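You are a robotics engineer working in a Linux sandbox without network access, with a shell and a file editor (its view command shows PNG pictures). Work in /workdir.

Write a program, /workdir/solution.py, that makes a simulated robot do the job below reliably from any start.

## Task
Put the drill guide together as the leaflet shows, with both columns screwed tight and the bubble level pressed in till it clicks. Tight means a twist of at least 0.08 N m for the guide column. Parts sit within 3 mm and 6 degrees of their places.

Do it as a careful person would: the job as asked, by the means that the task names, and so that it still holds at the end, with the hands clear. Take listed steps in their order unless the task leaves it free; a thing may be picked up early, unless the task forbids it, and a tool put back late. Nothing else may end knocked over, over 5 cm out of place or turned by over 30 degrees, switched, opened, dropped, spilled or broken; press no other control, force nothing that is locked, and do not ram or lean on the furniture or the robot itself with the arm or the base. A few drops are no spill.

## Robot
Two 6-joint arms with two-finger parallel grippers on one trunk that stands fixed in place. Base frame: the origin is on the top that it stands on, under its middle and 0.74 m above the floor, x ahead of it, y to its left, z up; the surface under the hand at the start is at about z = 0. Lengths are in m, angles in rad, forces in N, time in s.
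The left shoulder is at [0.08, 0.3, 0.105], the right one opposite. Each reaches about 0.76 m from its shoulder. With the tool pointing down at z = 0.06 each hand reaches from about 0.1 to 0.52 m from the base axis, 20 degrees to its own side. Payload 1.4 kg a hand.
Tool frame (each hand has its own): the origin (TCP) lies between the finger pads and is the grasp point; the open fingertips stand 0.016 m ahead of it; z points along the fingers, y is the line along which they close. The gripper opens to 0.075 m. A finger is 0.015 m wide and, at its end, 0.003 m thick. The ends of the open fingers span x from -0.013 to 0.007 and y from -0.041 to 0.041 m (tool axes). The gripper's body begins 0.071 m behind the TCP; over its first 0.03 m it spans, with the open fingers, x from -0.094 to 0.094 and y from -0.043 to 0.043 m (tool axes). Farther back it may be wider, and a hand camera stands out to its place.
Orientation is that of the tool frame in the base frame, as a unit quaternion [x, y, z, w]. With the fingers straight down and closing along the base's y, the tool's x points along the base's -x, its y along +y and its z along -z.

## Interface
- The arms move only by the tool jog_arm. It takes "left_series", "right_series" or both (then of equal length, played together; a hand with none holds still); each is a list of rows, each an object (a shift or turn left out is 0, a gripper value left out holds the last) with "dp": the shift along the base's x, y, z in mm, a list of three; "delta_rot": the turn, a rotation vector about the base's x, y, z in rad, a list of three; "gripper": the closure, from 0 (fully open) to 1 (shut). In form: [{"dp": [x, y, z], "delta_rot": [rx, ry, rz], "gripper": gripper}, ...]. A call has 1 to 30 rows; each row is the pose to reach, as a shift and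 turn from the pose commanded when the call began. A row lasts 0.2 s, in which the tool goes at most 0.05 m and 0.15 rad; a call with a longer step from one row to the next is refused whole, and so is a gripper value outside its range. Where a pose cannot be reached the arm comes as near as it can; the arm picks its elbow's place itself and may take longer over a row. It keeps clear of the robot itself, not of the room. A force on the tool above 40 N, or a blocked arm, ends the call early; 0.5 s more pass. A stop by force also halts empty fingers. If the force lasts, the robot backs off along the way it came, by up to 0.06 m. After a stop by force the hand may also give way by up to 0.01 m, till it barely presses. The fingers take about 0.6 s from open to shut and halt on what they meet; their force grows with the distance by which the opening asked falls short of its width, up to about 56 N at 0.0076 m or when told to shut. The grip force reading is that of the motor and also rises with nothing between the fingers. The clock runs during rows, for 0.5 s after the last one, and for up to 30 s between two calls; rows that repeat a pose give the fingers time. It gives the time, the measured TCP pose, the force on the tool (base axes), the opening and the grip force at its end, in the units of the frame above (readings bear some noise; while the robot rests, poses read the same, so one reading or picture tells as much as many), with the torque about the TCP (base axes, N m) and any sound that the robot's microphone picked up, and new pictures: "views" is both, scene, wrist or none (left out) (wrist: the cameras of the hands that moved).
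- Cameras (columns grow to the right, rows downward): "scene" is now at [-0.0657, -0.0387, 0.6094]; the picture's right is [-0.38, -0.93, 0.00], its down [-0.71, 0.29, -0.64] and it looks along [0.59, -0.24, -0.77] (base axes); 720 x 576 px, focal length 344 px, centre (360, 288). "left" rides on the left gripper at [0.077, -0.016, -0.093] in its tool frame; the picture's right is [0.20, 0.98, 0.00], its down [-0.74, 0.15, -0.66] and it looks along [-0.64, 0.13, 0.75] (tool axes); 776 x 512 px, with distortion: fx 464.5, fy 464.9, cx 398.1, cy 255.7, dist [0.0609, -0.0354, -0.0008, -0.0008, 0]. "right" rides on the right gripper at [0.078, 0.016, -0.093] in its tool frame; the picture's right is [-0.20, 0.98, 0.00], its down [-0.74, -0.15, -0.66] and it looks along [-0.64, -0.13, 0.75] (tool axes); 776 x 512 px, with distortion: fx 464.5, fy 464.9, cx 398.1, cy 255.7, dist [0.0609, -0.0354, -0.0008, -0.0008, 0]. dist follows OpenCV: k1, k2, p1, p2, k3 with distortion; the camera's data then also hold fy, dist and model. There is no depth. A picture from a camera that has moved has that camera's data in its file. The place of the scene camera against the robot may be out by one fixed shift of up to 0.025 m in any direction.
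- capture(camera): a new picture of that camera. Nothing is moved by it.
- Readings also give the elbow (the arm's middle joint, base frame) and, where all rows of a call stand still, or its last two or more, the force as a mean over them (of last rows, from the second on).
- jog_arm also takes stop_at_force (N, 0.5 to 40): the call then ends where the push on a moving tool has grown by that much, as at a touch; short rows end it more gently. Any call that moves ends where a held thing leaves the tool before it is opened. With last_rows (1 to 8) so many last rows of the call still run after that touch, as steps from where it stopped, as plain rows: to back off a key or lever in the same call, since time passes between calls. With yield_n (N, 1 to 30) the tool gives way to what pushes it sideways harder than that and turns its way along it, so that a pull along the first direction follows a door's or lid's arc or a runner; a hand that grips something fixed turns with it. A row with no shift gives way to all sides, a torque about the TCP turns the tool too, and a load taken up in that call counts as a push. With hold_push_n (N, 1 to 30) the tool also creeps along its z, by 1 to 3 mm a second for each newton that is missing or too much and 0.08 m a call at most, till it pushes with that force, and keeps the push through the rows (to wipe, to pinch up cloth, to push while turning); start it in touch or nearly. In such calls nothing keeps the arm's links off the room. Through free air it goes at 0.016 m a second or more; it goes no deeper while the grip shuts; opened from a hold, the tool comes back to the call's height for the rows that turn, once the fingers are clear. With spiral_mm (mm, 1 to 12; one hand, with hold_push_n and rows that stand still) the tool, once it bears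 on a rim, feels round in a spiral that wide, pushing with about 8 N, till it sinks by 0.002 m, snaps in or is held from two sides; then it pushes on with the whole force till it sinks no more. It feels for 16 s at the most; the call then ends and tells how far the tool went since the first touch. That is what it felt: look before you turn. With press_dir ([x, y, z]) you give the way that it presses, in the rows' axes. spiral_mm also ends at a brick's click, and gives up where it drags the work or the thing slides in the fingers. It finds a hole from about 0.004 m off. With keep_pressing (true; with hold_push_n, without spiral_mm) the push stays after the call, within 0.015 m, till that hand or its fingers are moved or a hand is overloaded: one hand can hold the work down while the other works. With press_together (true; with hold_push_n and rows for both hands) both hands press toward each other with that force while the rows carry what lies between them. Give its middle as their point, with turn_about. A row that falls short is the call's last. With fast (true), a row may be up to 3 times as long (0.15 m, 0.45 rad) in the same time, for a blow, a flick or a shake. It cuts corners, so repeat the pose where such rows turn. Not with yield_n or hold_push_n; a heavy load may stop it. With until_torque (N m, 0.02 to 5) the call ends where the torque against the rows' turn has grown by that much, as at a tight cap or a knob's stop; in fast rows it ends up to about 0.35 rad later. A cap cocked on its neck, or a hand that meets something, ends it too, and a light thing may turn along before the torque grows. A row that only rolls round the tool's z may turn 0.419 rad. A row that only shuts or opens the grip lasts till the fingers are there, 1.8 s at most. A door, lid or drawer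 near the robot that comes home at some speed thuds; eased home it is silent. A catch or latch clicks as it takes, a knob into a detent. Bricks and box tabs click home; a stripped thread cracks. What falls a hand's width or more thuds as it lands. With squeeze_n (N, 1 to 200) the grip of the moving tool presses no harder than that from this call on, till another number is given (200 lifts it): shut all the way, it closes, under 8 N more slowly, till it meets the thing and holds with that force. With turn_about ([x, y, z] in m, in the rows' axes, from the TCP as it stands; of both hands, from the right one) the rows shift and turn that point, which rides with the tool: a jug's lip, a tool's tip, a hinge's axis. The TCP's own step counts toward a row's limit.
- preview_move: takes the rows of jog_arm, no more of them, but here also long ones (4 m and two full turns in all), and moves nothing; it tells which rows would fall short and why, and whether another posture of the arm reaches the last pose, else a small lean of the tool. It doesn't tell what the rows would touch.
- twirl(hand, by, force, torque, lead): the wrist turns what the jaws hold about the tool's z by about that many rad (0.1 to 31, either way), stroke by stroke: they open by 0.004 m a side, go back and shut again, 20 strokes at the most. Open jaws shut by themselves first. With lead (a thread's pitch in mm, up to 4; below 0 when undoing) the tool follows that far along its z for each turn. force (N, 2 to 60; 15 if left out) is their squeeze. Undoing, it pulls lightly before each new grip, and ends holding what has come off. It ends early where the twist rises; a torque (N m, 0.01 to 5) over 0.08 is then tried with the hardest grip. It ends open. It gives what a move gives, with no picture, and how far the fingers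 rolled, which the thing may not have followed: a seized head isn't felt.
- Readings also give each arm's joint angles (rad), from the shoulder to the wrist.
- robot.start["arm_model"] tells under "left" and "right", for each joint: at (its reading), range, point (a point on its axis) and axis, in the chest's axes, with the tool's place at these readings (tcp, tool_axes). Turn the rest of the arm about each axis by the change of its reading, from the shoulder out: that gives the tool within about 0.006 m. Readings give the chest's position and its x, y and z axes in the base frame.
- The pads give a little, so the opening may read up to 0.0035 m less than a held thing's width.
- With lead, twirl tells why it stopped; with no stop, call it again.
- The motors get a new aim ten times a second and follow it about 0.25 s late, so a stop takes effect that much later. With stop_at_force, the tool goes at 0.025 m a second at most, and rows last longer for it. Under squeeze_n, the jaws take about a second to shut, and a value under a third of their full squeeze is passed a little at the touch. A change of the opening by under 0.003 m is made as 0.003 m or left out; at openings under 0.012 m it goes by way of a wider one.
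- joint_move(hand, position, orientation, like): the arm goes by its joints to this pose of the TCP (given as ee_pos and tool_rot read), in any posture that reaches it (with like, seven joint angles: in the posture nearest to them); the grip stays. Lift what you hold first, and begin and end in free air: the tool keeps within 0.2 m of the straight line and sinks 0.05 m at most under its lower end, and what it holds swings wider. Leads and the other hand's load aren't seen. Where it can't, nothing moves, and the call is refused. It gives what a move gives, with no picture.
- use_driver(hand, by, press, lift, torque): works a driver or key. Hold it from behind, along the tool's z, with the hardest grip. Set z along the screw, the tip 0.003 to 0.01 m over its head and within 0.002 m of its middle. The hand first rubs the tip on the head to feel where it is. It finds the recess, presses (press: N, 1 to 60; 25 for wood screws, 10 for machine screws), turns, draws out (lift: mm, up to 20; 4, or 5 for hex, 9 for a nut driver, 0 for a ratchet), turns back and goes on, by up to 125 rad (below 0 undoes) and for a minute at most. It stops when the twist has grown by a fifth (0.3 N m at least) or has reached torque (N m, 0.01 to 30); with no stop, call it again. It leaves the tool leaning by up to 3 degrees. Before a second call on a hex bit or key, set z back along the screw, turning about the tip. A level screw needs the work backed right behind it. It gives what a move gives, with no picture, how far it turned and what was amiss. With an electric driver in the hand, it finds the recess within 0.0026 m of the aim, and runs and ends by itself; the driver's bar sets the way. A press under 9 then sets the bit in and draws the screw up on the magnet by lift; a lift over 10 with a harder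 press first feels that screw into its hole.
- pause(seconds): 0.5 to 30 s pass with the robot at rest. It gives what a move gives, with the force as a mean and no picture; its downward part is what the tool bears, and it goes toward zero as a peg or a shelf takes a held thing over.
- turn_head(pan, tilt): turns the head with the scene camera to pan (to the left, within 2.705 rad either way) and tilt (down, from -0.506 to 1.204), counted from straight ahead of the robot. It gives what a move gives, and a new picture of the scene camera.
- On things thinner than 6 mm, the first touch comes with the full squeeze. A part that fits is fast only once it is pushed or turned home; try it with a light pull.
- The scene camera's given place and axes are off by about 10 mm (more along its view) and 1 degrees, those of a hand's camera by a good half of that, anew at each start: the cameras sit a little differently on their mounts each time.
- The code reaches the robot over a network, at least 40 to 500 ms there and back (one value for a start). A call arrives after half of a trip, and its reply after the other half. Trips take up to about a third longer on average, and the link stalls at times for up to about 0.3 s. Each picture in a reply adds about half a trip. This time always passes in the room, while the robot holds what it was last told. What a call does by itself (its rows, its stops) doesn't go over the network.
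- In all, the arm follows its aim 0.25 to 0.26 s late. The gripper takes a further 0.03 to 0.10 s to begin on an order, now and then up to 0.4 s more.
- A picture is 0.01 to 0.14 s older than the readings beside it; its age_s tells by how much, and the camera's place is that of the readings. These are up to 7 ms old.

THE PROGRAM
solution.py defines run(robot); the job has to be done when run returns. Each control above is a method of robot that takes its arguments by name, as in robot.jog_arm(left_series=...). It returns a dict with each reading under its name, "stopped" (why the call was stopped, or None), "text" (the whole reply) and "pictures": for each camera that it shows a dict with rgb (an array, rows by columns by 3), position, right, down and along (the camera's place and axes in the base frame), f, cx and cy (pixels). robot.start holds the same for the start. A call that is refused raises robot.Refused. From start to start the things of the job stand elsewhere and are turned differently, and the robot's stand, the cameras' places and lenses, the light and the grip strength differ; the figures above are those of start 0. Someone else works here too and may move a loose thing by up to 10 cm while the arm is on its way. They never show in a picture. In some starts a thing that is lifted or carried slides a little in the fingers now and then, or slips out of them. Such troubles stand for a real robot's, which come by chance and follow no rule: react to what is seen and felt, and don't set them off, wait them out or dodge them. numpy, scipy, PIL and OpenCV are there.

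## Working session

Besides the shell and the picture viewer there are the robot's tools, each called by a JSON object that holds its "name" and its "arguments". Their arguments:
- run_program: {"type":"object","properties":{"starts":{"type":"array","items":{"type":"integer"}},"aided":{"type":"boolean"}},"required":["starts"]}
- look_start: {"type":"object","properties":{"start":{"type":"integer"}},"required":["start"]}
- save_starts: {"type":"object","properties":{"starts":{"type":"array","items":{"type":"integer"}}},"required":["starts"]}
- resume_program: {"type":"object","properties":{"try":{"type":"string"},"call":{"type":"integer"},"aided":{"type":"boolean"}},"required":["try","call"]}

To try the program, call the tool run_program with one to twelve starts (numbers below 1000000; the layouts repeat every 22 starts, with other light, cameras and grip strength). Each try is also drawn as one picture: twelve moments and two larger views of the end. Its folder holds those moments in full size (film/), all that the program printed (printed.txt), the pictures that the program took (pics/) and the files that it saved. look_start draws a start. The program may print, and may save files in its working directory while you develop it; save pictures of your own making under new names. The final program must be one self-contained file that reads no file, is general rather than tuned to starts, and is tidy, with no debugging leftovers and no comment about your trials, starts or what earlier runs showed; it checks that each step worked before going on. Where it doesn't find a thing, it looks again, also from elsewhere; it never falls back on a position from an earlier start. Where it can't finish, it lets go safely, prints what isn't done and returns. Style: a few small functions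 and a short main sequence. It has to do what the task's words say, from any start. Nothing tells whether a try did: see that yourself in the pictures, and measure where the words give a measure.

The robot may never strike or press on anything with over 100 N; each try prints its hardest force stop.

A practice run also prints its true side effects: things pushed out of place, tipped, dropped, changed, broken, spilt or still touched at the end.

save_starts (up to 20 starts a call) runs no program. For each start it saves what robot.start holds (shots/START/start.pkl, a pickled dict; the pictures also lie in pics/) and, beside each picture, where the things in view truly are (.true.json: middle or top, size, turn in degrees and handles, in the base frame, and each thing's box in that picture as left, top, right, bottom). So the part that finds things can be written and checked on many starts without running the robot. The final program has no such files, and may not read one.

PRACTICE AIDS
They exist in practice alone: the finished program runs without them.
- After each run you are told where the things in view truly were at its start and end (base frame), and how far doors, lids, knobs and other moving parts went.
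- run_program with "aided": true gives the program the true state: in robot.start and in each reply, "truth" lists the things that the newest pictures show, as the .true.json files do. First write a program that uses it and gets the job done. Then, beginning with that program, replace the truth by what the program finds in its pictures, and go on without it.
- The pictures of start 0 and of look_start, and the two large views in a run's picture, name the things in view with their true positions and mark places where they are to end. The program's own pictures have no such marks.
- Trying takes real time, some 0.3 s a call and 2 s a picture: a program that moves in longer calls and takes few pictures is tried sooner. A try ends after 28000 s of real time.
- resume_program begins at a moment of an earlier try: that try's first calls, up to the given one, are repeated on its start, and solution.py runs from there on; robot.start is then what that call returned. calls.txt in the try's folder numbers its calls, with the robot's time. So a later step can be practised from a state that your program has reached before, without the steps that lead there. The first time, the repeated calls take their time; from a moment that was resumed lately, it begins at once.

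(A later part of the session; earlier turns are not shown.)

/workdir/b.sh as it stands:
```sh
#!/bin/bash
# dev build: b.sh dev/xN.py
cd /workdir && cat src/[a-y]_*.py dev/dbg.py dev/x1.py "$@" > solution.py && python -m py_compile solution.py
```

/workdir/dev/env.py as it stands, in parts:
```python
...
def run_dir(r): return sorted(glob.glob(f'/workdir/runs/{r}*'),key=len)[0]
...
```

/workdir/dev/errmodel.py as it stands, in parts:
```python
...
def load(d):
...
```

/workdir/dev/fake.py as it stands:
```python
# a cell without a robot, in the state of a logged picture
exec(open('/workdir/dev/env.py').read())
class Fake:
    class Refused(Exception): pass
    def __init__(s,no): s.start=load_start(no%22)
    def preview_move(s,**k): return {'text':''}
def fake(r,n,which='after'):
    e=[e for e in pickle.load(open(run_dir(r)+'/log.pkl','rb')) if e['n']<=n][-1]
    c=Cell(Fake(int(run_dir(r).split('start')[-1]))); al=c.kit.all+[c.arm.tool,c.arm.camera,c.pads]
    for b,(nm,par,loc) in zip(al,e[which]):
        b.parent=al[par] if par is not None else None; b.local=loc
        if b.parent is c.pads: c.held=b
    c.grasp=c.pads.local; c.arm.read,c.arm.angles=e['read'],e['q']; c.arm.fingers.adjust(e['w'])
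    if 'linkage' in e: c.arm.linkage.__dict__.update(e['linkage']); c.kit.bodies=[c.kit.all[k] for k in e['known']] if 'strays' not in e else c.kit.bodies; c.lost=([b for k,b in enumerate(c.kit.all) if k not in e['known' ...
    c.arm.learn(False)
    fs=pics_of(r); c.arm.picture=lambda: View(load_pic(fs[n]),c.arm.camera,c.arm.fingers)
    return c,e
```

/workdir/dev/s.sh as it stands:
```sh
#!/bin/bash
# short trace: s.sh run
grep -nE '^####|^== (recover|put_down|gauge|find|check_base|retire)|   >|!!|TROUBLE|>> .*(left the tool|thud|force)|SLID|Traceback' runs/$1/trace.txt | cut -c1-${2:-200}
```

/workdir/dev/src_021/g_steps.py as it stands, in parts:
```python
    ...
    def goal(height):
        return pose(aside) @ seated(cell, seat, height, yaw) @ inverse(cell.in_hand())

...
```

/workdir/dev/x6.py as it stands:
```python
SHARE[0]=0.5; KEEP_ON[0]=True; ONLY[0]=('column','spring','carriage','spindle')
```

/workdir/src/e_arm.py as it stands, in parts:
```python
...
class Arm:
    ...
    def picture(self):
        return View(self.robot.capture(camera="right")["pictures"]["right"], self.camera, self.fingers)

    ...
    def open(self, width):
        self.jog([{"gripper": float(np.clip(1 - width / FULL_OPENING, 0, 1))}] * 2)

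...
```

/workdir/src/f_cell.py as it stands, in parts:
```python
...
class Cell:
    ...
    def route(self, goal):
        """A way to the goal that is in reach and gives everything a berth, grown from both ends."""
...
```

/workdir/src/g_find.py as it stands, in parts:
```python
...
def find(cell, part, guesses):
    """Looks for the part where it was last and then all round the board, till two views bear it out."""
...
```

```bash
cd /workdir; cat > /tmp/k1.py <<'E'
exec(open('/workdir/dev/fake.py').read())
import time
L=pickle.load(open(run_dir('026_start26')+'/log.pkl','rb'))
print([(e['n'],e['tag']) for e in L if e['tag'] in('find','recover')])
n=[e['n'] for e in L if e['tag']=='find'][0]
c,e=fake('026_start26',n)
T0=c.arm.tool.world
def travel(goal):
    r=c.route(goal); print('travel',np.round(goal[:3,3]*1000),len(r)); return c.arm.picture()
c.travel=travel
part=c.lost; print(part.name)
c.last_sure=part.middle; c.misses=[]
t=time.time()
try: find(c,part,[part.world]); print('found',np.round(part.middle*1000))
except Trouble as e: print('trouble',e)
print(time.time()-t)
E
timeout 500 python /tmp/k1.py
```

```text
[(75, 'find'), (76, 'find'), (77, 'find'), (78, 'find'), (79, 'find')]
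column
travel [ 256. -168.  150.] 2
travel [320. -38. 150.] 1
travel [407. -79. 150.] 1
travel [ 216. -156.  150.] 1
travel [318. -97. 150.] 1
travel [ 365. -109.  150.] 1
travel [ 221. -222.  120.] 2
travel [ 333. -104.  150.] 1
travel [ 384. -119.  150.] 1
travel [ 407. -147.  150.] 1
travel [349. -44. 150.] 1
travel [408. -86. 150.] 1
travel [ 136. -179.  130.] 2
travel [116. -59. 180.] 3
travel [279. -69. 150.] 1
travel [ 410. -253.  120.] 1
travel [ 249. -323.  120.] 1
travel [ 354. -164.  150.] 1
travel [ 401. -176.  150.] 1
travel [ 466. -222.  180.] 1
travel [ 472. -341.  130.] 1
travel [ 458. -362.  180.] 1
travel [ 535. -265.  180.] 1
found [308.  23.  24.]
252.91929626464844
```

```bash
cd /workdir; ./b.sh dev/x2.py dev/x6.py
```

```text
(no output)
```

{"name": "run_program", "arguments": {"starts": [26,27,28,29,30,31,32,33], "aided": true}}

```text
start 26: the program ran to its end; ended at 2253 s after 954 calls; force stops 0; side effects: none; picture: runs/027_start26/film.png
truly, at the start (base frame, m): drill guide base middle [0.403, -0.122, 0.033], turned -1.0 degrees; guide bushing middle [0.185, -0.208, 0.026], turned -1.0 degrees; fence pin middle [0.237, -0.209, 0.033], turned -1.0 degrees; fence pin middle [0.283, -0.211, 0.033], turned -1.0 degrees; return spring middle [0.214, -0.145, 0.047], turned -1.0 degrees; return spring middle [0.279, -0.146, 0.047], turned -1.0 degrees; guide carriage middle [0.582, -0.168, 0.024], turned -1.0 degrees; drill spindle middle [0.603, -0.088, 0.079], turned -1.0 degrees; bubble level middle [0.54, -0.223, 0.02], turned -1.0 degrees; guide column middle [0.179, -0.081, 0.087], turned -1.0 degrees; guide column middle [0.254, -0.083, 0.087], turned -1.0 degrees; drill guide leaflet middle [0.442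, 0.156, 0.133], turned 4.0 degrees; drill guide parts board middle [0.402, -0.152, 0.013], turned -1.0 degrees; bit stand middle [0.604, -0.089, 0.043], turned -1.0 degrees
truly, at the end (base frame, m): drill guide base middle [0.624, -0.157, 0.033], turned 1.0 degrees; guide bushing middle [0.624, -0.157, 0.041], turned -9.0 degrees; fence pin middle [0.599, -0.121, 0.049], turned -8.0 degrees; fence pin middle [0.647, -0.121, 0.049], turned -10.0 degrees; return spring middle [0.436, -0.187, 0.047], turned 39.0 degrees; return spring middle [0.501, -0.186, 0.047], turned 1.0 degrees; guide carriage middle [0.708, -0.262, 0.024], turned 0.0 degrees; drill spindle middle [0.824, -0.116, 0.079], turned 0.0 degrees; bubble level middle [0.624, -0.191, 0.044], turned 1.0 degrees; guide column middle [0.576, -0.158, 0.122], turned -8.0 degrees; guide column middle [0.672, -0.156, 0.117], turned 27.0 degrees; drill guide leaflet middle [0.442, 0.156, 0.133], turned 4.0 degrees; drill guide parts board middle [0.624, -0.187, 0.013], turned 1.0 degrees
column : a pose is out of reach or leaves the hand no room
real 4823 cpu 988 pics 380

start 27: the program ran to its end; ended at 2103 s after 764 calls; force stops 0; side effects: none; picture: runs/027_start27/film.png
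truly, at the start (base frame, m): drill guide base middle [0.404, -0.102, 0.033], turned 3.0 degrees; guide bushing middle [0.194, -0.204, 0.026], turned 3.0 degrees; fence pin middle [0.246, -0.202, 0.033], turned 3.0 degrees; fence pin middle [0.292, -0.199, 0.033], turned 3.0 degrees; return spring middle [0.218, -0.139, 0.047], turned 3.0 degrees; return spring middle [0.283, -0.136, 0.047], turned 3.0 degrees; guide carriage middle [0.586, -0.134, 0.024], turned 3.0 degrees; drill spindle middle [0.602, -0.053, 0.079], turned 3.0 degrees; bubble level middle [0.549, -0.192, 0.02], turned 3.0 degrees; guide column middle [0.178, -0.078, 0.087], turned 3.0 degrees; guide column middle [0.253, -0.074, 0.087], turned 3.0 degrees; drill guide leaflet middle [0.459, 0.148, 0.133], turned 5.0 degrees; drill guide parts board middle [0.406, -0.132, 0.013], turned 3.0 degrees; bit stand middle [0.602, -0.054, 0.043], turned 3.0 degrees
truly, at the end (base frame, m): drill guide base middle [0.603, -0.152, 0.033], turned 11.0 degrees; guide bushing middle [0.603, -0.153, 0.041], turned 2.0 degrees; fence pin middle [0.573, -0.122, 0.049], turned 1.0 degrees; fence pin middle [0.42, 0.038, 0.006], turned -95.0 degrees; return spring middle [0.425, -0.218, 0.047], turned 11.0 degrees; return spring middle [0.488, -0.204, 0.047], turned 11.0 degrees; guide carriage middle [0.708, -0.238, 0.024], turned 12.0 degrees; drill spindle middle [0.792, -0.075, 0.079], turned 12.0 degrees; bubble level middle [0.61, -0.186, 0.044], turned 2.0 degrees; guide column middle [0.376, -0.163, 0.087], turned 7.0 degrees; guide column middle [0.651, -0.143, 0.117], turned 6.0 degrees; drill guide leaflet middle [0.459, 0.148, 0.133], turned 5.0 degrees; drill guide parts board middle [0.609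, -0.182, 0.013], turned 11.0 degrees; bit stand middle [0.792, -0.075, 0.043], turned 12.0 degrees
fence pin : the pin could not be put in its place
column : the column was not found
a pose is out of reach or leaves the hand no room
real 4855 cpu 1524 pics 296

start 28: the program ran to its end; ended at 8099 s after 1570 calls; force stops 0; side effects: none; picture: runs/027_start28/film.png
truly, at the start (base frame, m): drill guide base middle [0.406, -0.114, 0.033], turned 0.0 degrees; guide bushing middle [0.191, -0.206, 0.026], turned 0.0 degrees; fence pin middle [0.243, -0.206, 0.033], turned 0.0 degrees; fence pin middle [0.289, -0.206, 0.033], turned 0.0 degrees; return spring middle [0.218, -0.142, 0.047], turned 0.0 degrees; return spring middle [0.283, -0.142, 0.047], turned 0.0 degrees; guide carriage middle [0.586, -0.156, 0.024], turned 0.0 degrees; drill spindle middle [0.606, -0.075, 0.079], turned 0.0 degrees; bubble level middle [0.546, -0.212, 0.02], turned 0.0 degrees; guide column middle [0.181, -0.079, 0.087], turned 0.0 degrees; guide column middle [0.256, -0.079, 0.087], turned 0.0 degrees; drill guide parts board middle [0.406, -0.144, 0.013], turned 0.0 degrees; drill guide leaflet middle [0.475, 0.163, 0.133], turned -5.0 degrees; bit stand middle [0.606, -0.076, 0.043], turned 0.0 degrees
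truly, at the end (base frame, m): drill guide base middle [0.407, -0.114, 0.033], turned 0.0 degrees; guide bushing middle [0.406, -0.114, 0.041], turned -9.0 degrees; fence pin middle [0.382, -0.078, 0.049], turned -9.0 degrees; fence pin middle [0.431, -0.078, 0.049], turned -10.0 degrees; return spring middle [0.358, -0.114, 0.077], turned -20.0 degrees; return spring middle [0.455, -0.113, 0.077], turned -25.0 degrees; guide carriage middle [0.407, -0.114, 0.124], turned 1.0 degrees; drill spindle middle [0.655, -0.025, 0.011], turned -90.0 degrees; bubble level middle [0.407, -0.148, 0.044], turned 0.0 degrees; guide column middle [0.359, -0.114, 0.117], turned -5.0 degrees; guide column middle [0.455, -0.114, 0.117], turned -25.0 degrees; drill guide parts board middle [0.406, -0.144, 0.013], turned 0.0 degrees; drill guide leaflet middle [0.474, 0.165, 0.133], turned -4.0 degrees; bit stand middle [0.605, -0.077, 0.043], turned 0.0 degrees
spindle : the spindle could not be put in its place
real 22571 cpu 11684 pics 634

start 29: the program ran to its end; ended at 7559 s after 1635 calls; force stops 0; side effects: none; picture: runs/027_start29/film.png
truly, at the start (base frame, m): drill guide base middle [0.406, -0.095, 0.033], turned 2.0 degrees; guide bushing middle [0.194, -0.192, 0.026], turned 2.0 degrees; fence pin middle [0.246, -0.191, 0.033], turned 2.0 degrees; fence pin middle [0.292, -0.19, 0.033], turned 2.0 degrees; return spring middle [0.219, -0.128, 0.047], turned 2.0 degrees; return spring middle [0.284, -0.126, 0.047], turned 2.0 degrees; guide carriage middle [0.587, -0.132, 0.024], turned 2.0 degrees; drill spindle middle [0.605, -0.051, 0.079], turned 2.0 degrees; bubble level middle [0.549, -0.189, 0.02], turned 2.0 degrees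; guide column middle [0.181, -0.066, 0.087], turned 2.0 degrees; guide column middle [0.255, -0.064, 0.087], turned 2.0 degrees; drill guide leaflet middle [0.446, 0.172, 0.133], turned 6.0 degrees; drill guide parts board middle [0.407, -0.125, 0.013], turned 2.0 degrees; bit stand middle [0.605, -0.051, 0.043], turned 2.0 degrees
truly, at the end (base frame, m): drill guide base middle [0.407, -0.094, 0.033], turned 2.0 degrees; guide bushing middle [0.407, -0.094, 0.041], turned -8.0 degrees; fence pin middle [0.367, -0.207, 0.018], turned 26.0 degrees; fence pin middle [0.429, -0.058, 0.049], turned -3.0 degrees; return spring middle [0.219, -0.127, 0.047], turned 1.0 degrees; return spring middle [0.284, -0.126, 0.047], turned 1.0 degrees; guide carriage middle [0.495, -0.199, 0.024], turned 1.0 degrees; drill spindle middle [0.605, -0.051, 0.079], turned 1.0 degrees; bubble level middle [0.408, -0.128, 0.044], turned 3.0 degrees; guide column middle [0.308, 0.044, 0.008], turned -77.0 degrees; guide column middle [0.455, -0.093, 0.117], turned -15.0 degrees; drill guide leaflet middle [0.446, 0.172, 0.133], turned 6.0 degrees; drill guide parts board middle [0.407, -0.125, 0.013], turned 1.0 degrees; bit stand middle [0.605, -0.051, 0.043], turned 1.0 degrees
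fence pin : the pin could not be put in its place
column : the column could not be put in its place
real 16589 cpu 6803 pics 688

start 30: the program ran to its end; ended at 4229 s after 1190 calls; force stops 0; side effects: none; picture: runs/027_start30/film.png
truly, at the start (base frame, m): drill guide base middle [0.404, -0.096, 0.033], turned -4.0 degrees; guide bushing middle [0.183, -0.172, 0.026], turned -4.0 degrees; fence pin middle [0.235, -0.176, 0.033], turned -4.0 degrees; fence pin middle [0.281, -0.179, 0.033], turned -4.0 degrees; return spring middle [0.215, -0.11, 0.047], turned -4.0 degrees; return spring middle [0.28, -0.115, 0.047], turned -4.0 degrees; guide carriage middle [0.581, -0.151, 0.024], turned -4.0 degrees; drill spindle middle [0.607, -0.072, 0.079], turned -4.0 degrees; bubble level middle [0.537, -0.204, 0.02], turned -4.0 degrees; guide column middle [0.183, -0.045, 0.087], turned -4.0 degrees; guide column middle [0.257, -0.05, 0.087], turned -4.0 degrees; drill guide leaflet middle [0.508, 0.154, 0.133], turned 10.0 degrees; drill guide parts board middle [0.402, -0.126, 0.013], turned -4.0 degrees; bit stand middle [0.607, -0.073, 0.043], turned -4.0 degrees
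truly, at the end (base frame, m): drill guide base middle [0.405, -0.096, 0.033], turned -4.0 degrees; guide bushing middle [0.405, -0.096, 0.041], turned -75.0 degrees; fence pin middle [0.384, -0.059, 0.049], turned -13.0 degrees; fence pin middle [0.431, -0.062, 0.049], turned -14.0 degrees; return spring middle [0.358, -0.092, 0.077], turned -19.0 degrees; return spring middle [0.453, -0.099, 0.077], turned -27.0 degrees; guide carriage middle [0.405, -0.096, 0.124], turned -4.0 degrees; drill spindle middle [0.722, -0.182, 0.011], turned -14.0 degrees; bubble level middle [0.402, -0.13, 0.044], turned -14.0 degrees; guide column middle [0.357, -0.092, 0.117], turned -123.0 degrees; guide column middle [0.453, -0.099, 0.117], turned -11.0 degrees; drill guide leaflet middle [0.508, 0.154, 0.133], turned 10.0 degrees; drill guide parts board middle [0.403, -0.126, 0.013], turned -4.0 degrees; bit stand middle [0.607, -0.073, 0.043], turned -4.0 degrees
spindle : the spindle could not be put in its place
real 12640 cpu 5140 pics 456

start 31: the program ran to its end; ended at 8224 s after 2082 calls; force stops 0; side effects: none; picture: runs/027_start31/film.png
truly, at the start (base frame, m): drill guide base middle [0.405, -0.109, 0.033], turned -1.0 degrees; guide bushing middle [0.188, -0.196, 0.026], turned -1.0 degrees; fence pin middle [0.24, -0.197, 0.033], turned -1.0 degrees; fence pin middle [0.286, -0.198, 0.033], turned -1.0 degrees; return spring middle [0.216, -0.133, 0.047], turned -1.0 degrees; return spring middle [0.281, -0.134, 0.047], turned -1.0 degrees; guide carriage middle [0.584, -0.155, 0.024], turned -1.0 degrees; drill spindle middle [0.605, -0.074, 0.079], turned -1.0 degrees; bubble level middle [0.543, -0.21, 0.02], turned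 -1.0 degrees; guide column middle [0.181, -0.069, 0.087], turned -1.0 degrees; guide column middle [0.256, -0.071, 0.087], turned -1.0 degrees; drill guide leaflet middle [0.491, 0.137, 0.133], turned 4.0 degrees; drill guide parts board middle [0.404, -0.139, 0.013], turned -1.0 degrees; bit stand middle [0.606, -0.075, 0.043], turned -1.0 degrees
truly, at the end (base frame, m): drill guide base middle [0.405, -0.108, 0.033], turned -1.0 degrees; guide bushing middle [0.405, -0.107, 0.041], turned -71.0 degrees; fence pin middle [0.382, -0.071, 0.049], turned -10.0 degrees; fence pin middle [0.43, -0.072, 0.049], turned -10.0 degrees; return spring middle [0.216, -0.132, 0.047], turned -1.0 degrees; return spring middle [0.281, -0.133, 0.047], turned 2.0 degrees; guide carriage middle [0.489, -0.214, 0.024], turned -1.0 degrees; drill spindle middle [0.605, -0.073, 0.079], turned -1.0 degrees; bubble level middle [0.405, -0.142, 0.044], turned -1.0 degrees; guide column middle [0.301, 0.01, 0.008], turned 103.0 degrees; guide column middle [0.453, -0.109, 0.117], turned -16.0 degrees; drill guide parts board middle [0.404, -0.138, 0.013], turned -1.0 degrees; drill guide leaflet middle [0.491, 0.138, 0.133], turned 4.0 degrees; bit stand middle [0.605, -0.074, 0.043], turned -1.0 degrees
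column : the column could not be put in its place
real 17683 cpu 7032 pics 904

start 32: the program ran to its end; ended at 831 s after 493 calls; force stops 0; side effects: guide column0 is still touched; picture: runs/027_start32/film.png
truly, at the start (base frame, m): drill guide base middle [0.416, -0.114, 0.033], turned -3.0 degrees; guide bushing middle [0.197, -0.195, 0.026], turned -3.0 degrees; fence pin middle [0.249, -0.198, 0.033], turned -3.0 degrees; fence pin middle [0.295, -0.2, 0.033], turned -3.0 degrees; return spring middle [0.227, -0.133, 0.047], turned -3.0 degrees; return spring middle [0.292, -0.136, 0.047], turned -3.0 degrees; guide carriage middle [0.594, -0.164, 0.024], turned -3.0 degrees; drill spindle middle [0.617, -0.085, 0.079], turned -3.0 degrees; bubble level middle [0.551, -0.218, 0.02], turned -3.0 degrees; guide column middle [0.193, -0.068, 0.087], turned -3.0 degrees; guide column middle [0.268, -0.072, 0.087], turned -3.0 degrees; drill guide parts board middle [0.415, -0.144, 0.013], turned -3.0 degrees; drill guide leaflet middle [0.484, 0.119, 0.133], turned 1.0 degrees; bit stand middle [0.618, -0.085, 0.043], turned -3.0 degrees
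truly, at the end (base frame, m): drill guide base middle [0.683, -0.316, 0.033], turned 38.0 degrees; guide bushing middle [0.684, -0.316, 0.041], turned 23.0 degrees; fence pin middle [0.642, -0.303, 0.049], turned 29.0 degrees; fence pin middle [0.68, -0.273, 0.049], turned 28.0 degrees; return spring middle [0.552, -0.454, 0.047], turned 38.0 degrees; return spring middle [0.603, -0.414, 0.047], turned 36.0 degrees; guide carriage middle [0.815, -0.347, 0.024], turned 38.0 degrees; drill spindle middle [0.817, -0.162, 0.079], turned 38.0 degrees; bubble level middle [0.704, -0.343, 0.044], turned 39.0 degrees; guide column middle [0.511, -0.35, 0.104], turned 26.0 degrees; guide column middle [0.721, -0.286, 0.117], turned -153.0 degrees; drill guide leaflet middle [0.484, 0.119, 0.133], turned 1.0 degrees; drill guide parts board middle [0.702, -0.34, 0.013], turned 38.0 degrees; bit stand middle [0.817, -0.163, 0.043], turned 38.0 degrees
column : the column could not be put in its place
a pose is out of reach
real 1835 cpu 283 pics 185

start 33: the program ran to its end; ended at 1156 s after 735 calls; force stops 0; side effects: none; picture: runs/027_start33/film.png
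truly, at the start (base frame, m): drill guide base middle [0.401, -0.097, 0.033], turned 3.0 degrees; guide bushing middle [0.191, -0.2, 0.026], turned 3.0 degrees; fence pin middle [0.243, -0.197, 0.033], turned 3.0 degrees; fence pin middle [0.289, -0.195, 0.033], turned 3.0 degrees; return spring middle [0.215, -0.135, 0.047], turned 3.0 degrees; return spring middle [0.28, -0.131, 0.047], turned 3.0 degrees; guide carriage middle [0.583, -0.13, 0.024], turned 3.0 degrees; drill spindle middle [0.599, -0.048, 0.079], turned 3.0 degrees; bubble level middle [0.546, -0.188, 0.02], turned 3.0 degrees; guide column middle [0.175, -0.074, 0.087], turned 3.0 degrees; guide column middle [0.25, -0.07, 0.087], turned 3.0 degrees; drill guide leaflet middle [0.417, 0.161, 0.133], turned -5.0 degrees; drill guide parts board middle [0.403, -0.127, 0.013], turned 3.0 degrees; bit stand middle [0.599, -0.049, 0.043], turned 3.0 degrees
truly, at the end (base frame, m): drill guide base middle [0.402, -0.098, 0.033], turned 3.0 degrees; guide bushing middle [0.402, -0.098, 0.041], turned 3.0 degrees; fence pin middle [0.376, -0.063, 0.049], turned 3.0 degrees; fence pin middle [0.424, -0.06, 0.049], turned 3.0 degrees; return spring middle [0.354, -0.1, 0.077], turned -8.0 degrees; return spring middle [0.449, -0.096, 0.077], turned 2.0 degrees; guide carriage middle [0.402, -0.098, 0.124], turned 3.0 degrees; drill spindle middle [0.401, -0.099, 0.109], turned 53.0 degrees; bubble level middle [0.403, -0.132, 0.044], turned 3.0 degrees; guide column middle [0.354, -0.1, 0.117], turned 4.0 degrees; guide column middle [0.45, -0.095, 0.117], turned -5.0 degrees; drill guide leaflet middle [0.417, 0.161, 0.133], turned -5.0 degrees; drill guide parts board middle [0.403, -0.127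, 0.013], turned 3.0 degrees; bit stand middle [0.599, -0.049, 0.043], turned 3.0 degrees
real 2524 cpu 140 pics 256
```

```bash
cd /workdir
for s in 32 26; do echo "=== $s"; dev/s.sh 027_start$s 170 | head -90; done
```

```text
=== 32
1:#### step finding the kit
14:#### step bushing
16:   > best_grasp at 23.5 az 77 lean 12 tool tilt 12 cpu 1.7
78:#### step fence pin
80:   > best_grasp at 33 az 77 lean 15 tool tilt 15 cpu 1.8
137:#### step fence pin
139:   > best_grasp at 33 az 77 lean 15 tool tilt 15 cpu 1.9
200:#### step bubble level
203:   > best_grasp at 13 az 67 lean 20 tool tilt 20 cpu 1.0
258:#### step setting the carriage aside
260:   > best_grasp at 17 az -3 lean 32 tool tilt 32 cpu 0.0
283:   > DROP mid[ 595. -177.   91.] t1 dir-21 w 0.0
284:== recover carriage [  85 -105]
288:== find carriage
298:   > polish 0.95 mid[ 592. -173.   24.] t0 dir-9
299:   > found mid[ 592. -173.   24.] t0 dir-9 TRUE carriage [ 590. -171.   24.] y-9.0 t0 cpu 20
301:   > best_grasp none
303:   > best_pinch at 17 az -10 lean 25 tool tilt 25 cpu 0.9
317:== put_down carriage
318:   > rest 1.0 mid[ 497. -224.   24.] t0 dir-3
356:#### step column
359:   > best_grasp at 72.5 az 77 lean 26 tool tilt 26 cpu 1.5
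382:   > DROP mid[290. -83. 154.] t0 dir-132 w 0.0
383:== recover column [48  0]
387:== find column
397:   > polish 0.43 mid[386.  -4.  53.] t99 dir174
407:   > polish 0.48 mid[374. -87.  75.] t84 dir-172
417:   > polish 0.75 mid[ 275. -157.   30.] t82 dir-83
418:   > found mid[ 275. -157.   30.] t82 dir-83 TRUE e column [193. -68.  87.] y-3.0 t0 | e column [ 273. -157.   30.] y8.0 t82 cpu 112
421:   > best_grasp at 85 az -83 lean 55 tool tilt 27 cpu 2.9
457:     held [49.1 -0.3 13.9] t 1 SLID e column [193. -68.  87.] y-3.0 t0 | e column [ 468. -117.  145.] y163.0 t1
458:== gauge column [48  0]
627:#### step column
630:   > best_grasp at 72.5 az 77 lean 22 tool tilt 22 cpu 1.1
653:   > DROP mid[209. -74. 151.] t10 dir-19 w 16.3
654:== recover column [-48   0]
667:== check_base
672:     held [-11.4 -63.8  45.9] t 3 SLID e column [ 405. -186.   88.] y5.0 t5 | e column [ 675. -183.  117.] y177.0 t0
678:     held [-135.1 -135.5   66.2] t 4 SLID e column [ 511. -350.  105.] y26.0 t9 | e column [ 721. -286.  117.] y-153.0 t0
679:   !! check_base there is no place to look from
680:== recover column [-48   0]
689:   !! carry_over a pose is out of reach or leaves the hand no room
690:== recover column [-48   0]
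699:   !! carry_over a pose is out of reach or leaves the hand no room
700:== recover column [-48   0]
709:   !! carry_over a pose is out of reach or leaves the hand no room
710:== recover column [-48   0]
719:   !! carry_over a pose is out of reach or leaves the hand no room
720:== recover column [-48   0]
729:   !! carry_over a pose is out of reach or leaves the hand no room
730:== recover column [-48   0]
739:   !! carry_over a pose is out of reach or leaves the hand no room
740:== recover column [-48   0]
749:   !! carry_over a pose is out of reach or leaves the hand no room
750:== recover column [-48   0]
759:   !! carry_over a pose is out of reach or leaves the hand no room
760:== recover column [-48   0]
769:   !! carry_over a pose is out of reach or leaves the hand no room
770:== recover column [-48   0]
779:   !! carry_over a pose is out of reach or leaves the hand no room
780:== recover column [-48   0]
789:   !! carry_over a pose is out of reach or leaves the hand no room
790:== recover column [-48   0]
799:   !! carry_over a pose is out of reach or leaves the hand no room
800:   !! fit_column the column could not be put in its place
801:TROUBLE the column could not be put in its place
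802:== retire
803:== put_down column
804:   > rest -30.0 mid[ 705. -448.   87.] t0 dir176
805:   !! put_down there is no room to put the column down
806:   !! retire a pose is out of reach
807:TROUBLE a pose is out of reach
=== 26
1:#### step finding the kit
15:#### step bushing
17:   > best_grasp at 23.5 az 77 lean 12 tool tilt 12 cpu 1.8
79:#### step fence pin
81:   > best_grasp at 33 az 77 lean 15 tool tilt 15 cpu 2.1
132:#### step fence pin
134:   > best_grasp at 33 az 77 lean 15 tool tilt 15 cpu 1.2
183:#### step bubble level
186:   > best_grasp at 13 az 67 lean 20 tool tilt 20 cpu 1.1
255:#### step setting the carriage aside
257:   > best_grasp at 17 az -3 lean 32 tool tilt 32 cpu 0.0
280:   > DROP mid[ 547. -210.   54.] t0 dir1 w 0.0
281:== recover carriage [  85 -105]
285:== find carriage
295:   > polish 0.94 mid[ 573. -177.   24.] t0 dir-3
296:   > found mid[ 573. -177.   24.] t0 dir-3 TRUE carriage [ 573. -171.   24.] y-1.0 t0 cpu 20
299:   > best_grasp at 17 az -3 lean 32 tool tilt 32 cpu 0.1
346:#### step column
349:   > best_grasp at 72.5 az 77 lean 22 tool tilt 22 cpu 1.5
370:   > DROP mid[254. -81. 167.] t1 dir-139 w 0.0
371:== recover column [48  0]
375:== find column
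385:   > polish 0.39 mid[330.  -0.  37.] t65 dir-174
395:   > polish 0.61 mid[ 172. -102.   15.] t85 dir35
405:   > polish 0.42 mid[ 181. -155.   45.] t109 dir166
415:   > polish 0.47 mid[52. 24. 31.] t73 dir-133
426:   > polish 0.37 mid[279.   9.  33.] t72 dir10
436:   > polish 0.35 mid[ 422. -110.  116.] t7 dir-81
446:   > polish 0.51 mid[ 410. -391.   35.] t94 dir176
459:   > polish 0.6 mid[ 540. -446.   76.] t16 dir14
469:   > polish 0.73 mid[ 637. -404.   36.] t64 dir-168
479:   > polish 0.68 mid[847. -43.  31.] t69 dir-163
480:   > found mid[ 172. -102.   15.] t85 dir35 TRUE e column [179. -81.  87.] y-1.0 t0 | e column [ 169. -109.   20.] y-53.0 t90 cpu 388
482:== check_base
486:   > best_grasp none
488:   > best_pinch at 45 az 34 lean 110 tool tilt 27 cpu 3.4
499:   !! pick the hand was held up on its way to the column
500:== recover column [48  0]
504:== find column
517:   > polish 0.72 mid[ 173. -101.   20.] t90 dir35
518:   > found mid[ 173. -101.   20.] t90 dir35 TRUE e column [179. -81.  87.] y-1.0 t0 | e column [ 169. -109.   20.] y-53.0 t90 cpu 29
520:   > best_grasp none
522:   > best_pinch at 45 az 35 lean 125 tool tilt 36 cpu 3.3
537:== put_down column
538:   > rest -0.06 mid[ 356. -243.   20.] t90 dir-53
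564:  [350] t955 n3 dp[-0.2 -0.3 -7.6] dr[-0.1 -0.1 -0.1] stop_at_force=12 -> [ 340.8 -215.9   30. ] F[-0.9  0.4  1.2] M[ 0.1   0.06 -0.04] w14.8 gf51.9 >> stopped in row
576:   > best_grasp at 105 az -52 lean 62 tool tilt 34 cpu 3.1
627:== gauge column [48  0]
685:     held [45.2 -7.7 64.9] t 4 SLID e column [179. -81.  87.] y-1.0 t0 | e column [ 452. -125.  147.] y35.0 t176
740:     held [ 46.9 -10.2  62.3] t 7 SLID e column [179. -81.  87.] y-1.0 t0 | e column [ 454. -125.  143.] y35.0 t175
789:     held [45.1 -8.7 46. ] t 2 SLID e column [179. -81.  87.] y-1.0 t0 | e column [ 451. -128.  147.] y35.0 t178
790:== put_down column
791:   > rest 0.7 mid[ 337. -242.   20.] t90 dir-68
821:   > best_grasp at 105 az -68 lean 62 tool tilt 31 cpu 4.2
861:  [536] t1211 n2 dp[0 0 0] dr[0. 0. 0.] g0.63  -> [ 454.8 -127.1  153. ] F[2.8 0.2 1.4] M[-0.04  0.04 -0.06] w28.5 gf0.1 >> heard: thud
868:   !! leave_seated the column is not where it should be
869:== recover column [48  0]
873:== find column
883:   > polish 0.74 mid[566. -95.  20.] t90 dir-123
884:   > found mid[566. -95.  20.] t90 dir-123 TRUE e column [179. -81.  87.] y-1.0 t0 | e column [564. -88.  20.] y149.0 t90 cpu 36
886:   > best_grasp none
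888:   > best_pinch at 105 az 57 lean 55 tool tilt 35 cpu 7.8
902:== put_down column
903:   > rest 1.0 mid[ 356. -243.   87.] t0 dir-133
909:     held [192.6 102.5  28.1] t 89 SLID e column [179. -81.  87.] y-1.0 t0 | e column [559. -91.  41.] y149.0 t88
937:   > best_grasp at 72.5 az 74 lean 22 tool tilt 22 cpu 7.7
940:   !! pick no clear way was found
941:== recover column [48  0]
945:== find column
957:   > polish 0.77 mid[ 359. -241.   83.] t0 dir-33
958:   > found mid[ 359. -241.   83.] t0 dir-33 TRUE e column [179. -81.  87.] y-1.0 t0 | e column [ 360. -241.   87.] y0.0 t0 cpu 51
961:   > best_grasp at 65 az 77 lean 55 tool tilt 55 cpu 8.8
964:   !! pick no clear way was found
965:== recover column [48  0]
969:== find column
979:   > polish 0.76 mid[ 359. -241.   83.] t0 dir-17
980:   > found mid[ 359. -241.   83.] t0 dir-17 TRUE e column [179. -81.  87.] y-1.0 t0 | e column [ 360. -241.   87.] y0.0 t0 cpu 49
983:   > best_grasp at 65 az 43 lean 55 tool tilt 55 cpu 12.9
1036:== gauge column [48  0]
1250:#### step column
1253:   > best_grasp at 72.5 az 77 lean 22 tool tilt 22 cpu 1.2
1276:   > DROP mid[196. -80. 151.] t8 dir-20 w 16.3
1277:== recover column [-48   0]
1290:     held [-88.4   2.   72.2] t 9 SLID e column [ 322. -129.   88.] y14.0 t5 | e column [ 591. -155.  117.] y28.0 t0
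1291:== check_base
1296:     held [-21.8 -41.1  69.9] t 4 SLID e column [ 383. -179.   87.] y20.0 t4 | e column [ 653. -180.  117.] y33.0 t0
1302:  [844] t1971 n3 dp[ -8.6 -26.9  23.3] dr[-0.4  0.3  7. ]  -> [ 460.5 -121.9  195.7] F[-0.7 -1.1 -1. ] M[0.05 0.01 0.  ] w0.0 gf17.8 >> stopped in row 3 (right hand)
1303:   !! check_base the arm was stopped on its way
1304:== recover column [-48   0]
1308:== find column
```

```bash
cd /workdir; sed -n 636,680p runs/027_start32/trace.txt | cut -c1-260
```

```text
  pic150 pick tcp[ 180.6 -111.5  116.9] off[-2.1  2.3 -1.1] fix[-1.  -0.5 -1.7] boar89/0.72 base57/0.89 pin30/0.97 colu162/0.97 spri70/0.94 spri72/0.72
  [435] t714 n3 dp[ 9.1 19.7 -8.8] dr[0.8 0.3 0.4] stop_at_force=25 -> [193.1 -96.  107.7] F[ 0. -1. -1.] M[-0.02  0.   -0.01] w32.5 gf0.1
  pic151 pick tcp[191.3 -94.6 107.2] off[-1.8  1.4 -0.5] fix[ 0.2 -0.7  0.5] boar85/0.87 base53/0.89 colu154/0.95 spri36/0.75 spri50/0.62
  [437] t716 n3 dp[ 2.7 21.7 -9.2] dr[ 0.4 -0.   0.4] stop_at_force=25 -> [196.9 -74.3  99.3] F[-0.8 -2.  -1. ] M[-0.01  0.03  0.03] w32.5 gf0.1
  pic152 pick tcp[195.7 -73.5  98.1] off[-1.2  0.8 -1.2] fix[ 0.5 -0.4 -0.7] boar83/0.83 base26/0.92 colu136/0.96 spri20/1.00
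  [439] t718 n4 dp[0 0 0] dr[0. 0. 0.] g1.00 squeeze_n=35 -> [197.4 -74.   99. ] F[ 0.3 -1.6  0.5] M[0.01 0.   0.  ] w15.5 gf33.8
  pic153 pick tcp[195.2 -72.6  97.8] off[-2.2  1.4 -1.2] fix[-1.1  0.6  0. ] boar82/0.84 base24/0.92 colu69/0.94 spri19/0.95
      column [-225.8   34.1    0. ] r[0.4 0.4 0.2] e column [194. -68.  87.] y-2.0 t1 | e column [ 464. -116.  117.] y167.0 t0
  [441] t720 n4 dp[-0.1 -0.1 25. ] dr[ 0.  0. -0.]  -> [195.8 -75.4 123.3] F[ 0.  -0.5 -4. ] M[ 0.02 -0.02  0.  ] w15.5 gf33.9
== lift column
  [442] t722 n5 dp[-0.1 -0.2 40. ] dr[-0.  0.  0.]  -> [195.2 -76.1 163.8] F[-0.2 -1.1 -3.3] M[ 0.01 -0.01  0.02] w15.5 gf33.9
  pic154 lift tcp[194.  -75.2 163. ] off[-1.2  0.9 -0.8] fix[ 0.9 -0.9  0.4] boar55/0.95 base46/0.83 colu69/0.97
     held [-227.3   31.8   65.2] t 1  e column [192. -70. 152.] y-2.0 t1 | e column [ 464. -116.  117.] y167.0 t0
      yaw 0.98 -9.0
   route [array([ 369., -116.,  158.])] cpu 0.1
  [444] t726 n5 dp[43.3 -9.8 -1.4] dr[-0.2 -0.  -2.5]  -> [209.8 -79.5 162.4] F[-8.8  6.6  0.6] M[-0.17 -0.17  0.01] w16.3 gf31.1
  [445] t727 n3 dp[0 0 0] dr[0. 0. 0.] g1.00  -> [209.9 -79.5 162.4] F[-8.3  5.9  0.8] M[-0.14 -0.15  0.  ] w16.3 gf30.3
   > DROP mid[209. -74. 151.] t10 dir-19 w 16.3
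== recover column [-48   0]
  pic155 recover tcp[205.6 -76.  161.6] off[-4.3  3.5 -0.8] fix[-3.6  2.8 -0.3] boar63/0.78 base33/0.88 colu69/0.10
     held [-228.3   35.    65. ] t 10  e column [198. -70.  87.] y1.0 t4 | e column [ 464. -116.  117.] y167.0 t0
== carry_over column [-48   0]
== lift column
  [447] t730 n2 dp[-0. -0. 10.] dr[0. 0. 0.]  -> [211.3 -91.2 165.3] F[-11.    1.  -15.8] M[-0.08 -0.18  0.04] w15.8 gf27.9
  pic156 lift tcp[206.7 -75.2 164. ] off[-4.6 16.  -1.3] fix[-0.2 12.4 -0.2] boar74/0.85 base50/0.92 colu69/0.17
     held [-225.7   29.7   66.9] t 9  e column [199. -83.  87.] y3.0 t4 | e column [ 467. -122.  117.] y168.0 t0
      yaw 0.98 -10.0
   route [array([ 369., -116.,  168.])] cpu 0.1
  [449] t734 n8 dp[160.7 -38.5   3.6] dr[ 0.8 -8.5 -7.5]  -> [ 348.1 -126.2  164.6] F[-14.1   1.2  -7.3] M[-0.13 -0.1   0.02] w15.5 gf29.0
  pic157 lift tcp[ 341.1 -112.7  161.3] off[-7.  13.5 -3.3] fix[-3.7 -0.4 -1.8] boar36/0.31 base69/0.14 bush72/0.00 pin54/0.09 pin54/0.11 leve58/0.00 colu157/0.39 stan23/0.65 spin52/0.23 colu69/0.96
     held [-82.2   3.1  63.7] t 4  e column [ 338. -117.   88.] y1.0 t4 | e column [ 607. -150.  117.] y169.0 t0
== check_base
   route [array([ 418., -200.,  150.])] cpu 0.0
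  [451] t740 n6 dp[ 77.1 -85.7 -11. ] dr[-1.7 -3.3 13.3]  -> [ 414.6 -196.8  161.1] F[-12.2   4.9   4.6] M[-0.05  0.15 -0.06] w15.3 gf29.1
     REFIT pads [ 6.2 -0.1 12.5 -0.4  5.3  0.2] [68.    0.79] [62.    0.98]
  pic158 check_base tcp[ 407.7 -183.2  157.1] off[-6.9 13.6 -4. ] fix[-0.1  1.9 -0.8] boar40/0.30 base124/0.15 bush18/0.00 pin55/0.22 leve15/0.00 colu82/0.22 stan116/0.37 spin99/0.27 colu62/0.98
     held [-11.4 -63.8  45.9] t 3 SLID e column [ 405. -186.   88.] y5.0 t5 | e column [ 675. -183.  117.] y177.0 t0
   route [array([ 389., -448.,  163.]), array([ 504., -309.,  180.])] cpu 0.9
  [454] t754 n12 dp[ -16.1 -262.3    2.2] dr[ -0.7  -5.3 -54.4]  -> [ 464.1 -444.4  162.6] F[ 3.1  9.5 -8.3] M[0.01 0.1  0.06] w16.3 gf30.3
  [455] t756 n7 dp[ 47.6 123.4  17.5] dr[ 7.   7.3 13.7]  -> [ 506.5 -347.2  181.8] F[-6.   0.6 -5.2] M[-0.07 -0.04  0.02] w15.5 gf30.9
     REFIT pads [ 0.4  1.1  1.9 -1.1 -1.7  0.6] [60.    0.22] [65.    0.88]
  pic160 check_base tcp[ 497.7 -335.3  179.5] off[-8.8 11.9 -2.3] fix[-0.7  0.2 -1.8] boar124/0.29 base199/0.18 bush72/0.07 pin54/0.13 pin54/0.07 leve69/0.00 colu16/0.31 spri63/0.17 carr139/0.22 colu65/0.88
     held [-135.1 -135.5   66.2] t 4 SLID e column [ 511. -350.  105.] y26.0 t9 | e column [ 721. -286.  117.] y-153.0 t0
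   !! check_base there is no place to look from
== recover column [-48   0]
```

```bash
cd /workdir; dev/s.sh 027_start27 190 | cut -d: -f2- | grep -v "^== find\|best_grasp none" | head -120
```

```text
#### step finding the kit
#### step bushing
   > best_grasp at 23.5 az 80 lean 12 tool tilt 12 cpu 2.1
#### step fence pin
   > best_grasp at 33 az 80 lean 15 tool tilt 15 cpu 2.1
     held [23.2 35.5 43.8] t 0 SLID ence pin [ 246. -202.   33.] y3.0 t0 | ence pin [426. -65.  62.] y-6.0 t0
  [67] t81 n4 dp[-0.1 -0.1 -8. ] dr[-0. -0. -0.] stop_at_force=12 -> [424.  -57.2  86.8] F[ 1.  -0.6  0.4] M[0.02 0.06 0.02] w10.6 gf31.1 >> stopped in row 4 (right hand): the force on t
     held [24.4 38.7 49.7] t 1 SLID ence pin [ 246. -202.   33.] y3.0 t0 | ence pin [427. -62.  68.] y-6.0 t1
     held [21.1 34.6 42.1] t 2 SLID ence pin [ 246. -202.   33.] y3.0 t0 | ence pin [424. -66.  64.] y-6.0 t1
   !! leave_seated the pin is not where it should be
== recover pin [24 36]
   > polish 0.51 mid[423.  41.  15.] t40 dir-39
   > polish 0.57 mid[429.  48.   4.] t82 dir-174
   > polish 0.36 mid[463. -15.  17.] t47 dir-143
   > polish 0.42 mid[ 617. -235.   30.] t42 dir-154
   > polish 0.37 mid[ 326. -147.   76.] t49 dir-31
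   > polish 0.5 mid[ 654. -402.   22.] t10 dir11
   > polish 0.31 mid[ 499. -326.   14.] t49 dir-81
   > polish 0.43 mid[ 291. -186.   33.] t8 dir63
   > polish 0.51 mid[ 289. -190.    7.] t10 dir77
   > polish 0.81 mid[881. -13.   4.] t88 dir176
   > found mid[881. -13.   4.] t92 dir-4 TRUE ence pin [ 246. -202.   33.] y3.0 t0 | ence pin [420.  38.   6.] y-95.0 t90 cpu 169
== check_base
   !! best_pinch the hand has no room at the pin
== recover pin [24 36]
   > polish 0.62 mid[411.  35.  18.] t46 dir-100
   > polish 0.62 mid[421.  36.  15.] t55 dir-54
   > found mid[421.  36.  15.] t55 dir-54 TRUE ence pin [ 246. -202.   33.] y3.0 t0 | ence pin [420.  38.   6.] y-95.0 t90 cpu 18
   !! best_pinch the hand has no room at the pin
== recover pin [24 36]
   > polish 0.61 mid[412.  36.  17.] t46 dir-101
   > polish 0.73 mid[428.  43.   9.] t73 dir-19
   > found mid[428.  43.   9.] t73 dir-19 TRUE ence pin [ 246. -202.   33.] y3.0 t0 | ence pin [420.  38.   6.] y-95.0 t90 cpu 17
   !! best_pinch the hand has no room at the pin
== recover pin [24 36]
   > polish 0.69 mid[429.  44.   7.] t73 dir-15
   > polish 0.82 mid[428.  44.   7.] t89 dir172
   > found mid[428.  44.   7.] t91 dir-8 TRUE ence pin [ 246. -202.   33.] y3.0 t0 | ence pin [420.  38.   6.] y-95.0 t90 cpu 17
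   !! best_pinch the hand has no room at the pin
== recover pin [24 36]
   > polish 0.79 mid[429.  44.   6.] t90 dir172
   > found mid[429.  44.   6.] t90 dir-8 TRUE ence pin [ 246. -202.   33.] y3.0 t0 | ence pin [420.  38.   6.] y-95.0 t90 cpu 9
   !! best_pinch the hand has no room at the pin
== recover pin [24 36]
   > polish 0.78 mid[429.  44.   6.] t89 dir172
   > found mid[429.  44.   6.] t91 dir-8 TRUE ence pin [ 246. -202.   33.] y3.0 t0 | ence pin [420.  38.   6.] y-95.0 t90 cpu 9
   !! best_pinch the hand has no room at the pin
== recover pin [24 36]
   > polish 0.8 mid[429.  44.   6.] t90 dir172
   > found mid[429.  44.   6.] t90 dir-8 TRUE ence pin [ 246. -202.   33.] y3.0 t0 | ence pin [420.  38.   6.] y-95.0 t90 cpu 9
   !! best_pinch the hand has no room at the pin
== recover pin [24 36]
   > polish 0.77 mid[429.  44.   6.] t88 dir172
   > found mid[429.  44.   6.] t92 dir-8 TRUE ence pin [ 246. -202.   33.] y3.0 t0 | ence pin [420.  38.   6.] y-95.0 t90 cpu 10
   !! best_pinch the hand has no room at the pin
== recover pin [24 36]
   > polish 0.83 mid[428.  44.   7.] t89 dir172
   > found mid[428.  44.   7.] t91 dir-8 TRUE ence pin [ 246. -202.   33.] y3.0 t0 | ence pin [420.  38.   6.] y-95.0 t90 cpu 10
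   !! best_pinch the hand has no room at the pin
== recover pin [24 36]
   > polish 0.86 mid[428.  44.   7.] t89 dir172
   > found mid[428.  44.   7.] t91 dir-8 TRUE ence pin [ 246. -202.   33.] y3.0 t0 | ence pin [420.  38.   6.] y-95.0 t90 cpu 10
   !! best_pinch the hand has no room at the pin
== recover pin [24 36]
   > polish 0.79 mid[429.  44.   6.] t90 dir172
   > found mid[429.  44.   6.] t90 dir-8 TRUE ence pin [ 246. -202.   33.] y3.0 t0 | ence pin [420.  38.   6.] y-95.0 t90 cpu 9
   !! best_pinch the hand has no room at the pin
== recover pin [24 36]
   > polish 0.78 mid[429.  44.   6.] t89 dir172
   > found mid[429.  44.   6.] t91 dir-8 TRUE ence pin [ 246. -202.   33.] y3.0 t0 | ence pin [420.  38.   6.] y-95.0 t90 cpu 11
   !! best_pinch the hand has no room at the pin
== recover pin [24 36]
   > polish 0.77 mid[429.  44.   6.] t88 dir172
   > found mid[429.  44.   6.] t92 dir-8 TRUE ence pin [ 246. -202.   33.] y3.0 t0 | ence pin [420.  38.   6.] y-95.0 t90 cpu 10
   !! best_pinch the hand has no room at the pin
TROUBLE the pin could not be put in its place
== retire
#### step fence pin
   > best_grasp at 33 az 80 lean 15 tool tilt 15 cpu 1.2
#### step bubble level
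   > best_grasp at 13 az 80 lean 20 tool tilt 20 cpu 1.1
#### step setting the carriage aside
   > best_grasp at 17 az 0 lean 32 tool tilt 32 cpu 0.0
   > DROP mid[ 586. -138.   68.] t0 dir0 w 0.0
== recover carriage [  85 -105]
   > polish 0.94 mid[ 580. -139.   24.] t0 dir0
   > found mid[ 580. -139.   24.] t0 dir0 TRUE carriage [ 580. -137.   24.] y3.0 t0 cpu 13
   > best_grasp at 17 az 0 lean 32 tool tilt 32 cpu 0.0
#### step column
   > best_grasp at 72.5 az 80 lean 22 tool tilt 22 cpu 1.2
#### step column
   > best_grasp at 72.5 az 80 lean 22 tool tilt 22 cpu 1.3
   > DROP mid[193. -65. 150.] t3 dir-8 w 15.4
== recover column [-48   0]
     held [-219.6   35.5   65.7] t 5 SLID e column [185. -80.  90.] y4.0 t5 | e column [ 453. -100.  117.] y-3.0 t0
== check_base
  [639] t1181 n4 dp[-26.3  24.   55.1] dr[  0.1  -2.6 -17.1]  -> [ 441.5 -150.3  217.3] F[-0.8 -0.1 -0.8] M[ 0.06  0.02 -0.05] w0.0 gf45.7 >> stopped in row 4 (right hand): the held thi
   !! check_base the arm was stopped on its way
== recover column [-48   0]
   > polish 0.55 mid[ 606. -111.   39.] t89 dir-171
   > polish 0.54 mid[ 620. -199.   11.] t94 dir-174
   > polish 0.58 mid[574.  55.  57.] t71 dir-155
   > polish 0.32 mid[ 458. -231.   69.] t177 dir-91
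   > polish 0.55 mid[ 597. -209.   23.] t82 dir-173
   > polish 0.38 mid[353. -19.  65.] t57 dir-21
   > polish 0.34 mid[353. -54. 140.] t5 dir18
   > polish 0.56 mid[ 485. -185.   32.] t72 dir-156
   > polish 0.61 mid[625.  80.  43.] t106 dir49
   > polish 0.63 mid[608.  84.  38.] t113 dir27
   > polish 0.66 mid[577.  67.  53.] t70 dir-153
   > found mid[577.  67.  53.] t70 dir-153 TRUE e column [ 376. -163.   87.] y7.0 t0 | e column [ 651. -143.  117.] y6.0 t0 cpu 609
== check_base
   !! check_base there is no place to look from
== recover column [-48   0]
   !! find the column was not found
== recover column [-48   0]
   > polish 0.56 mid[542.  40.  41.] t72 dir-104
   > found mid[542.  40.  41.] t72 dir-104 TRUE e column [ 376. -163.   87.] y7.0 t0 | e column [ 651. -143.  117.] y6.0 t0 cpu 87
== check_base
   !! check_base there is no place to look from
```

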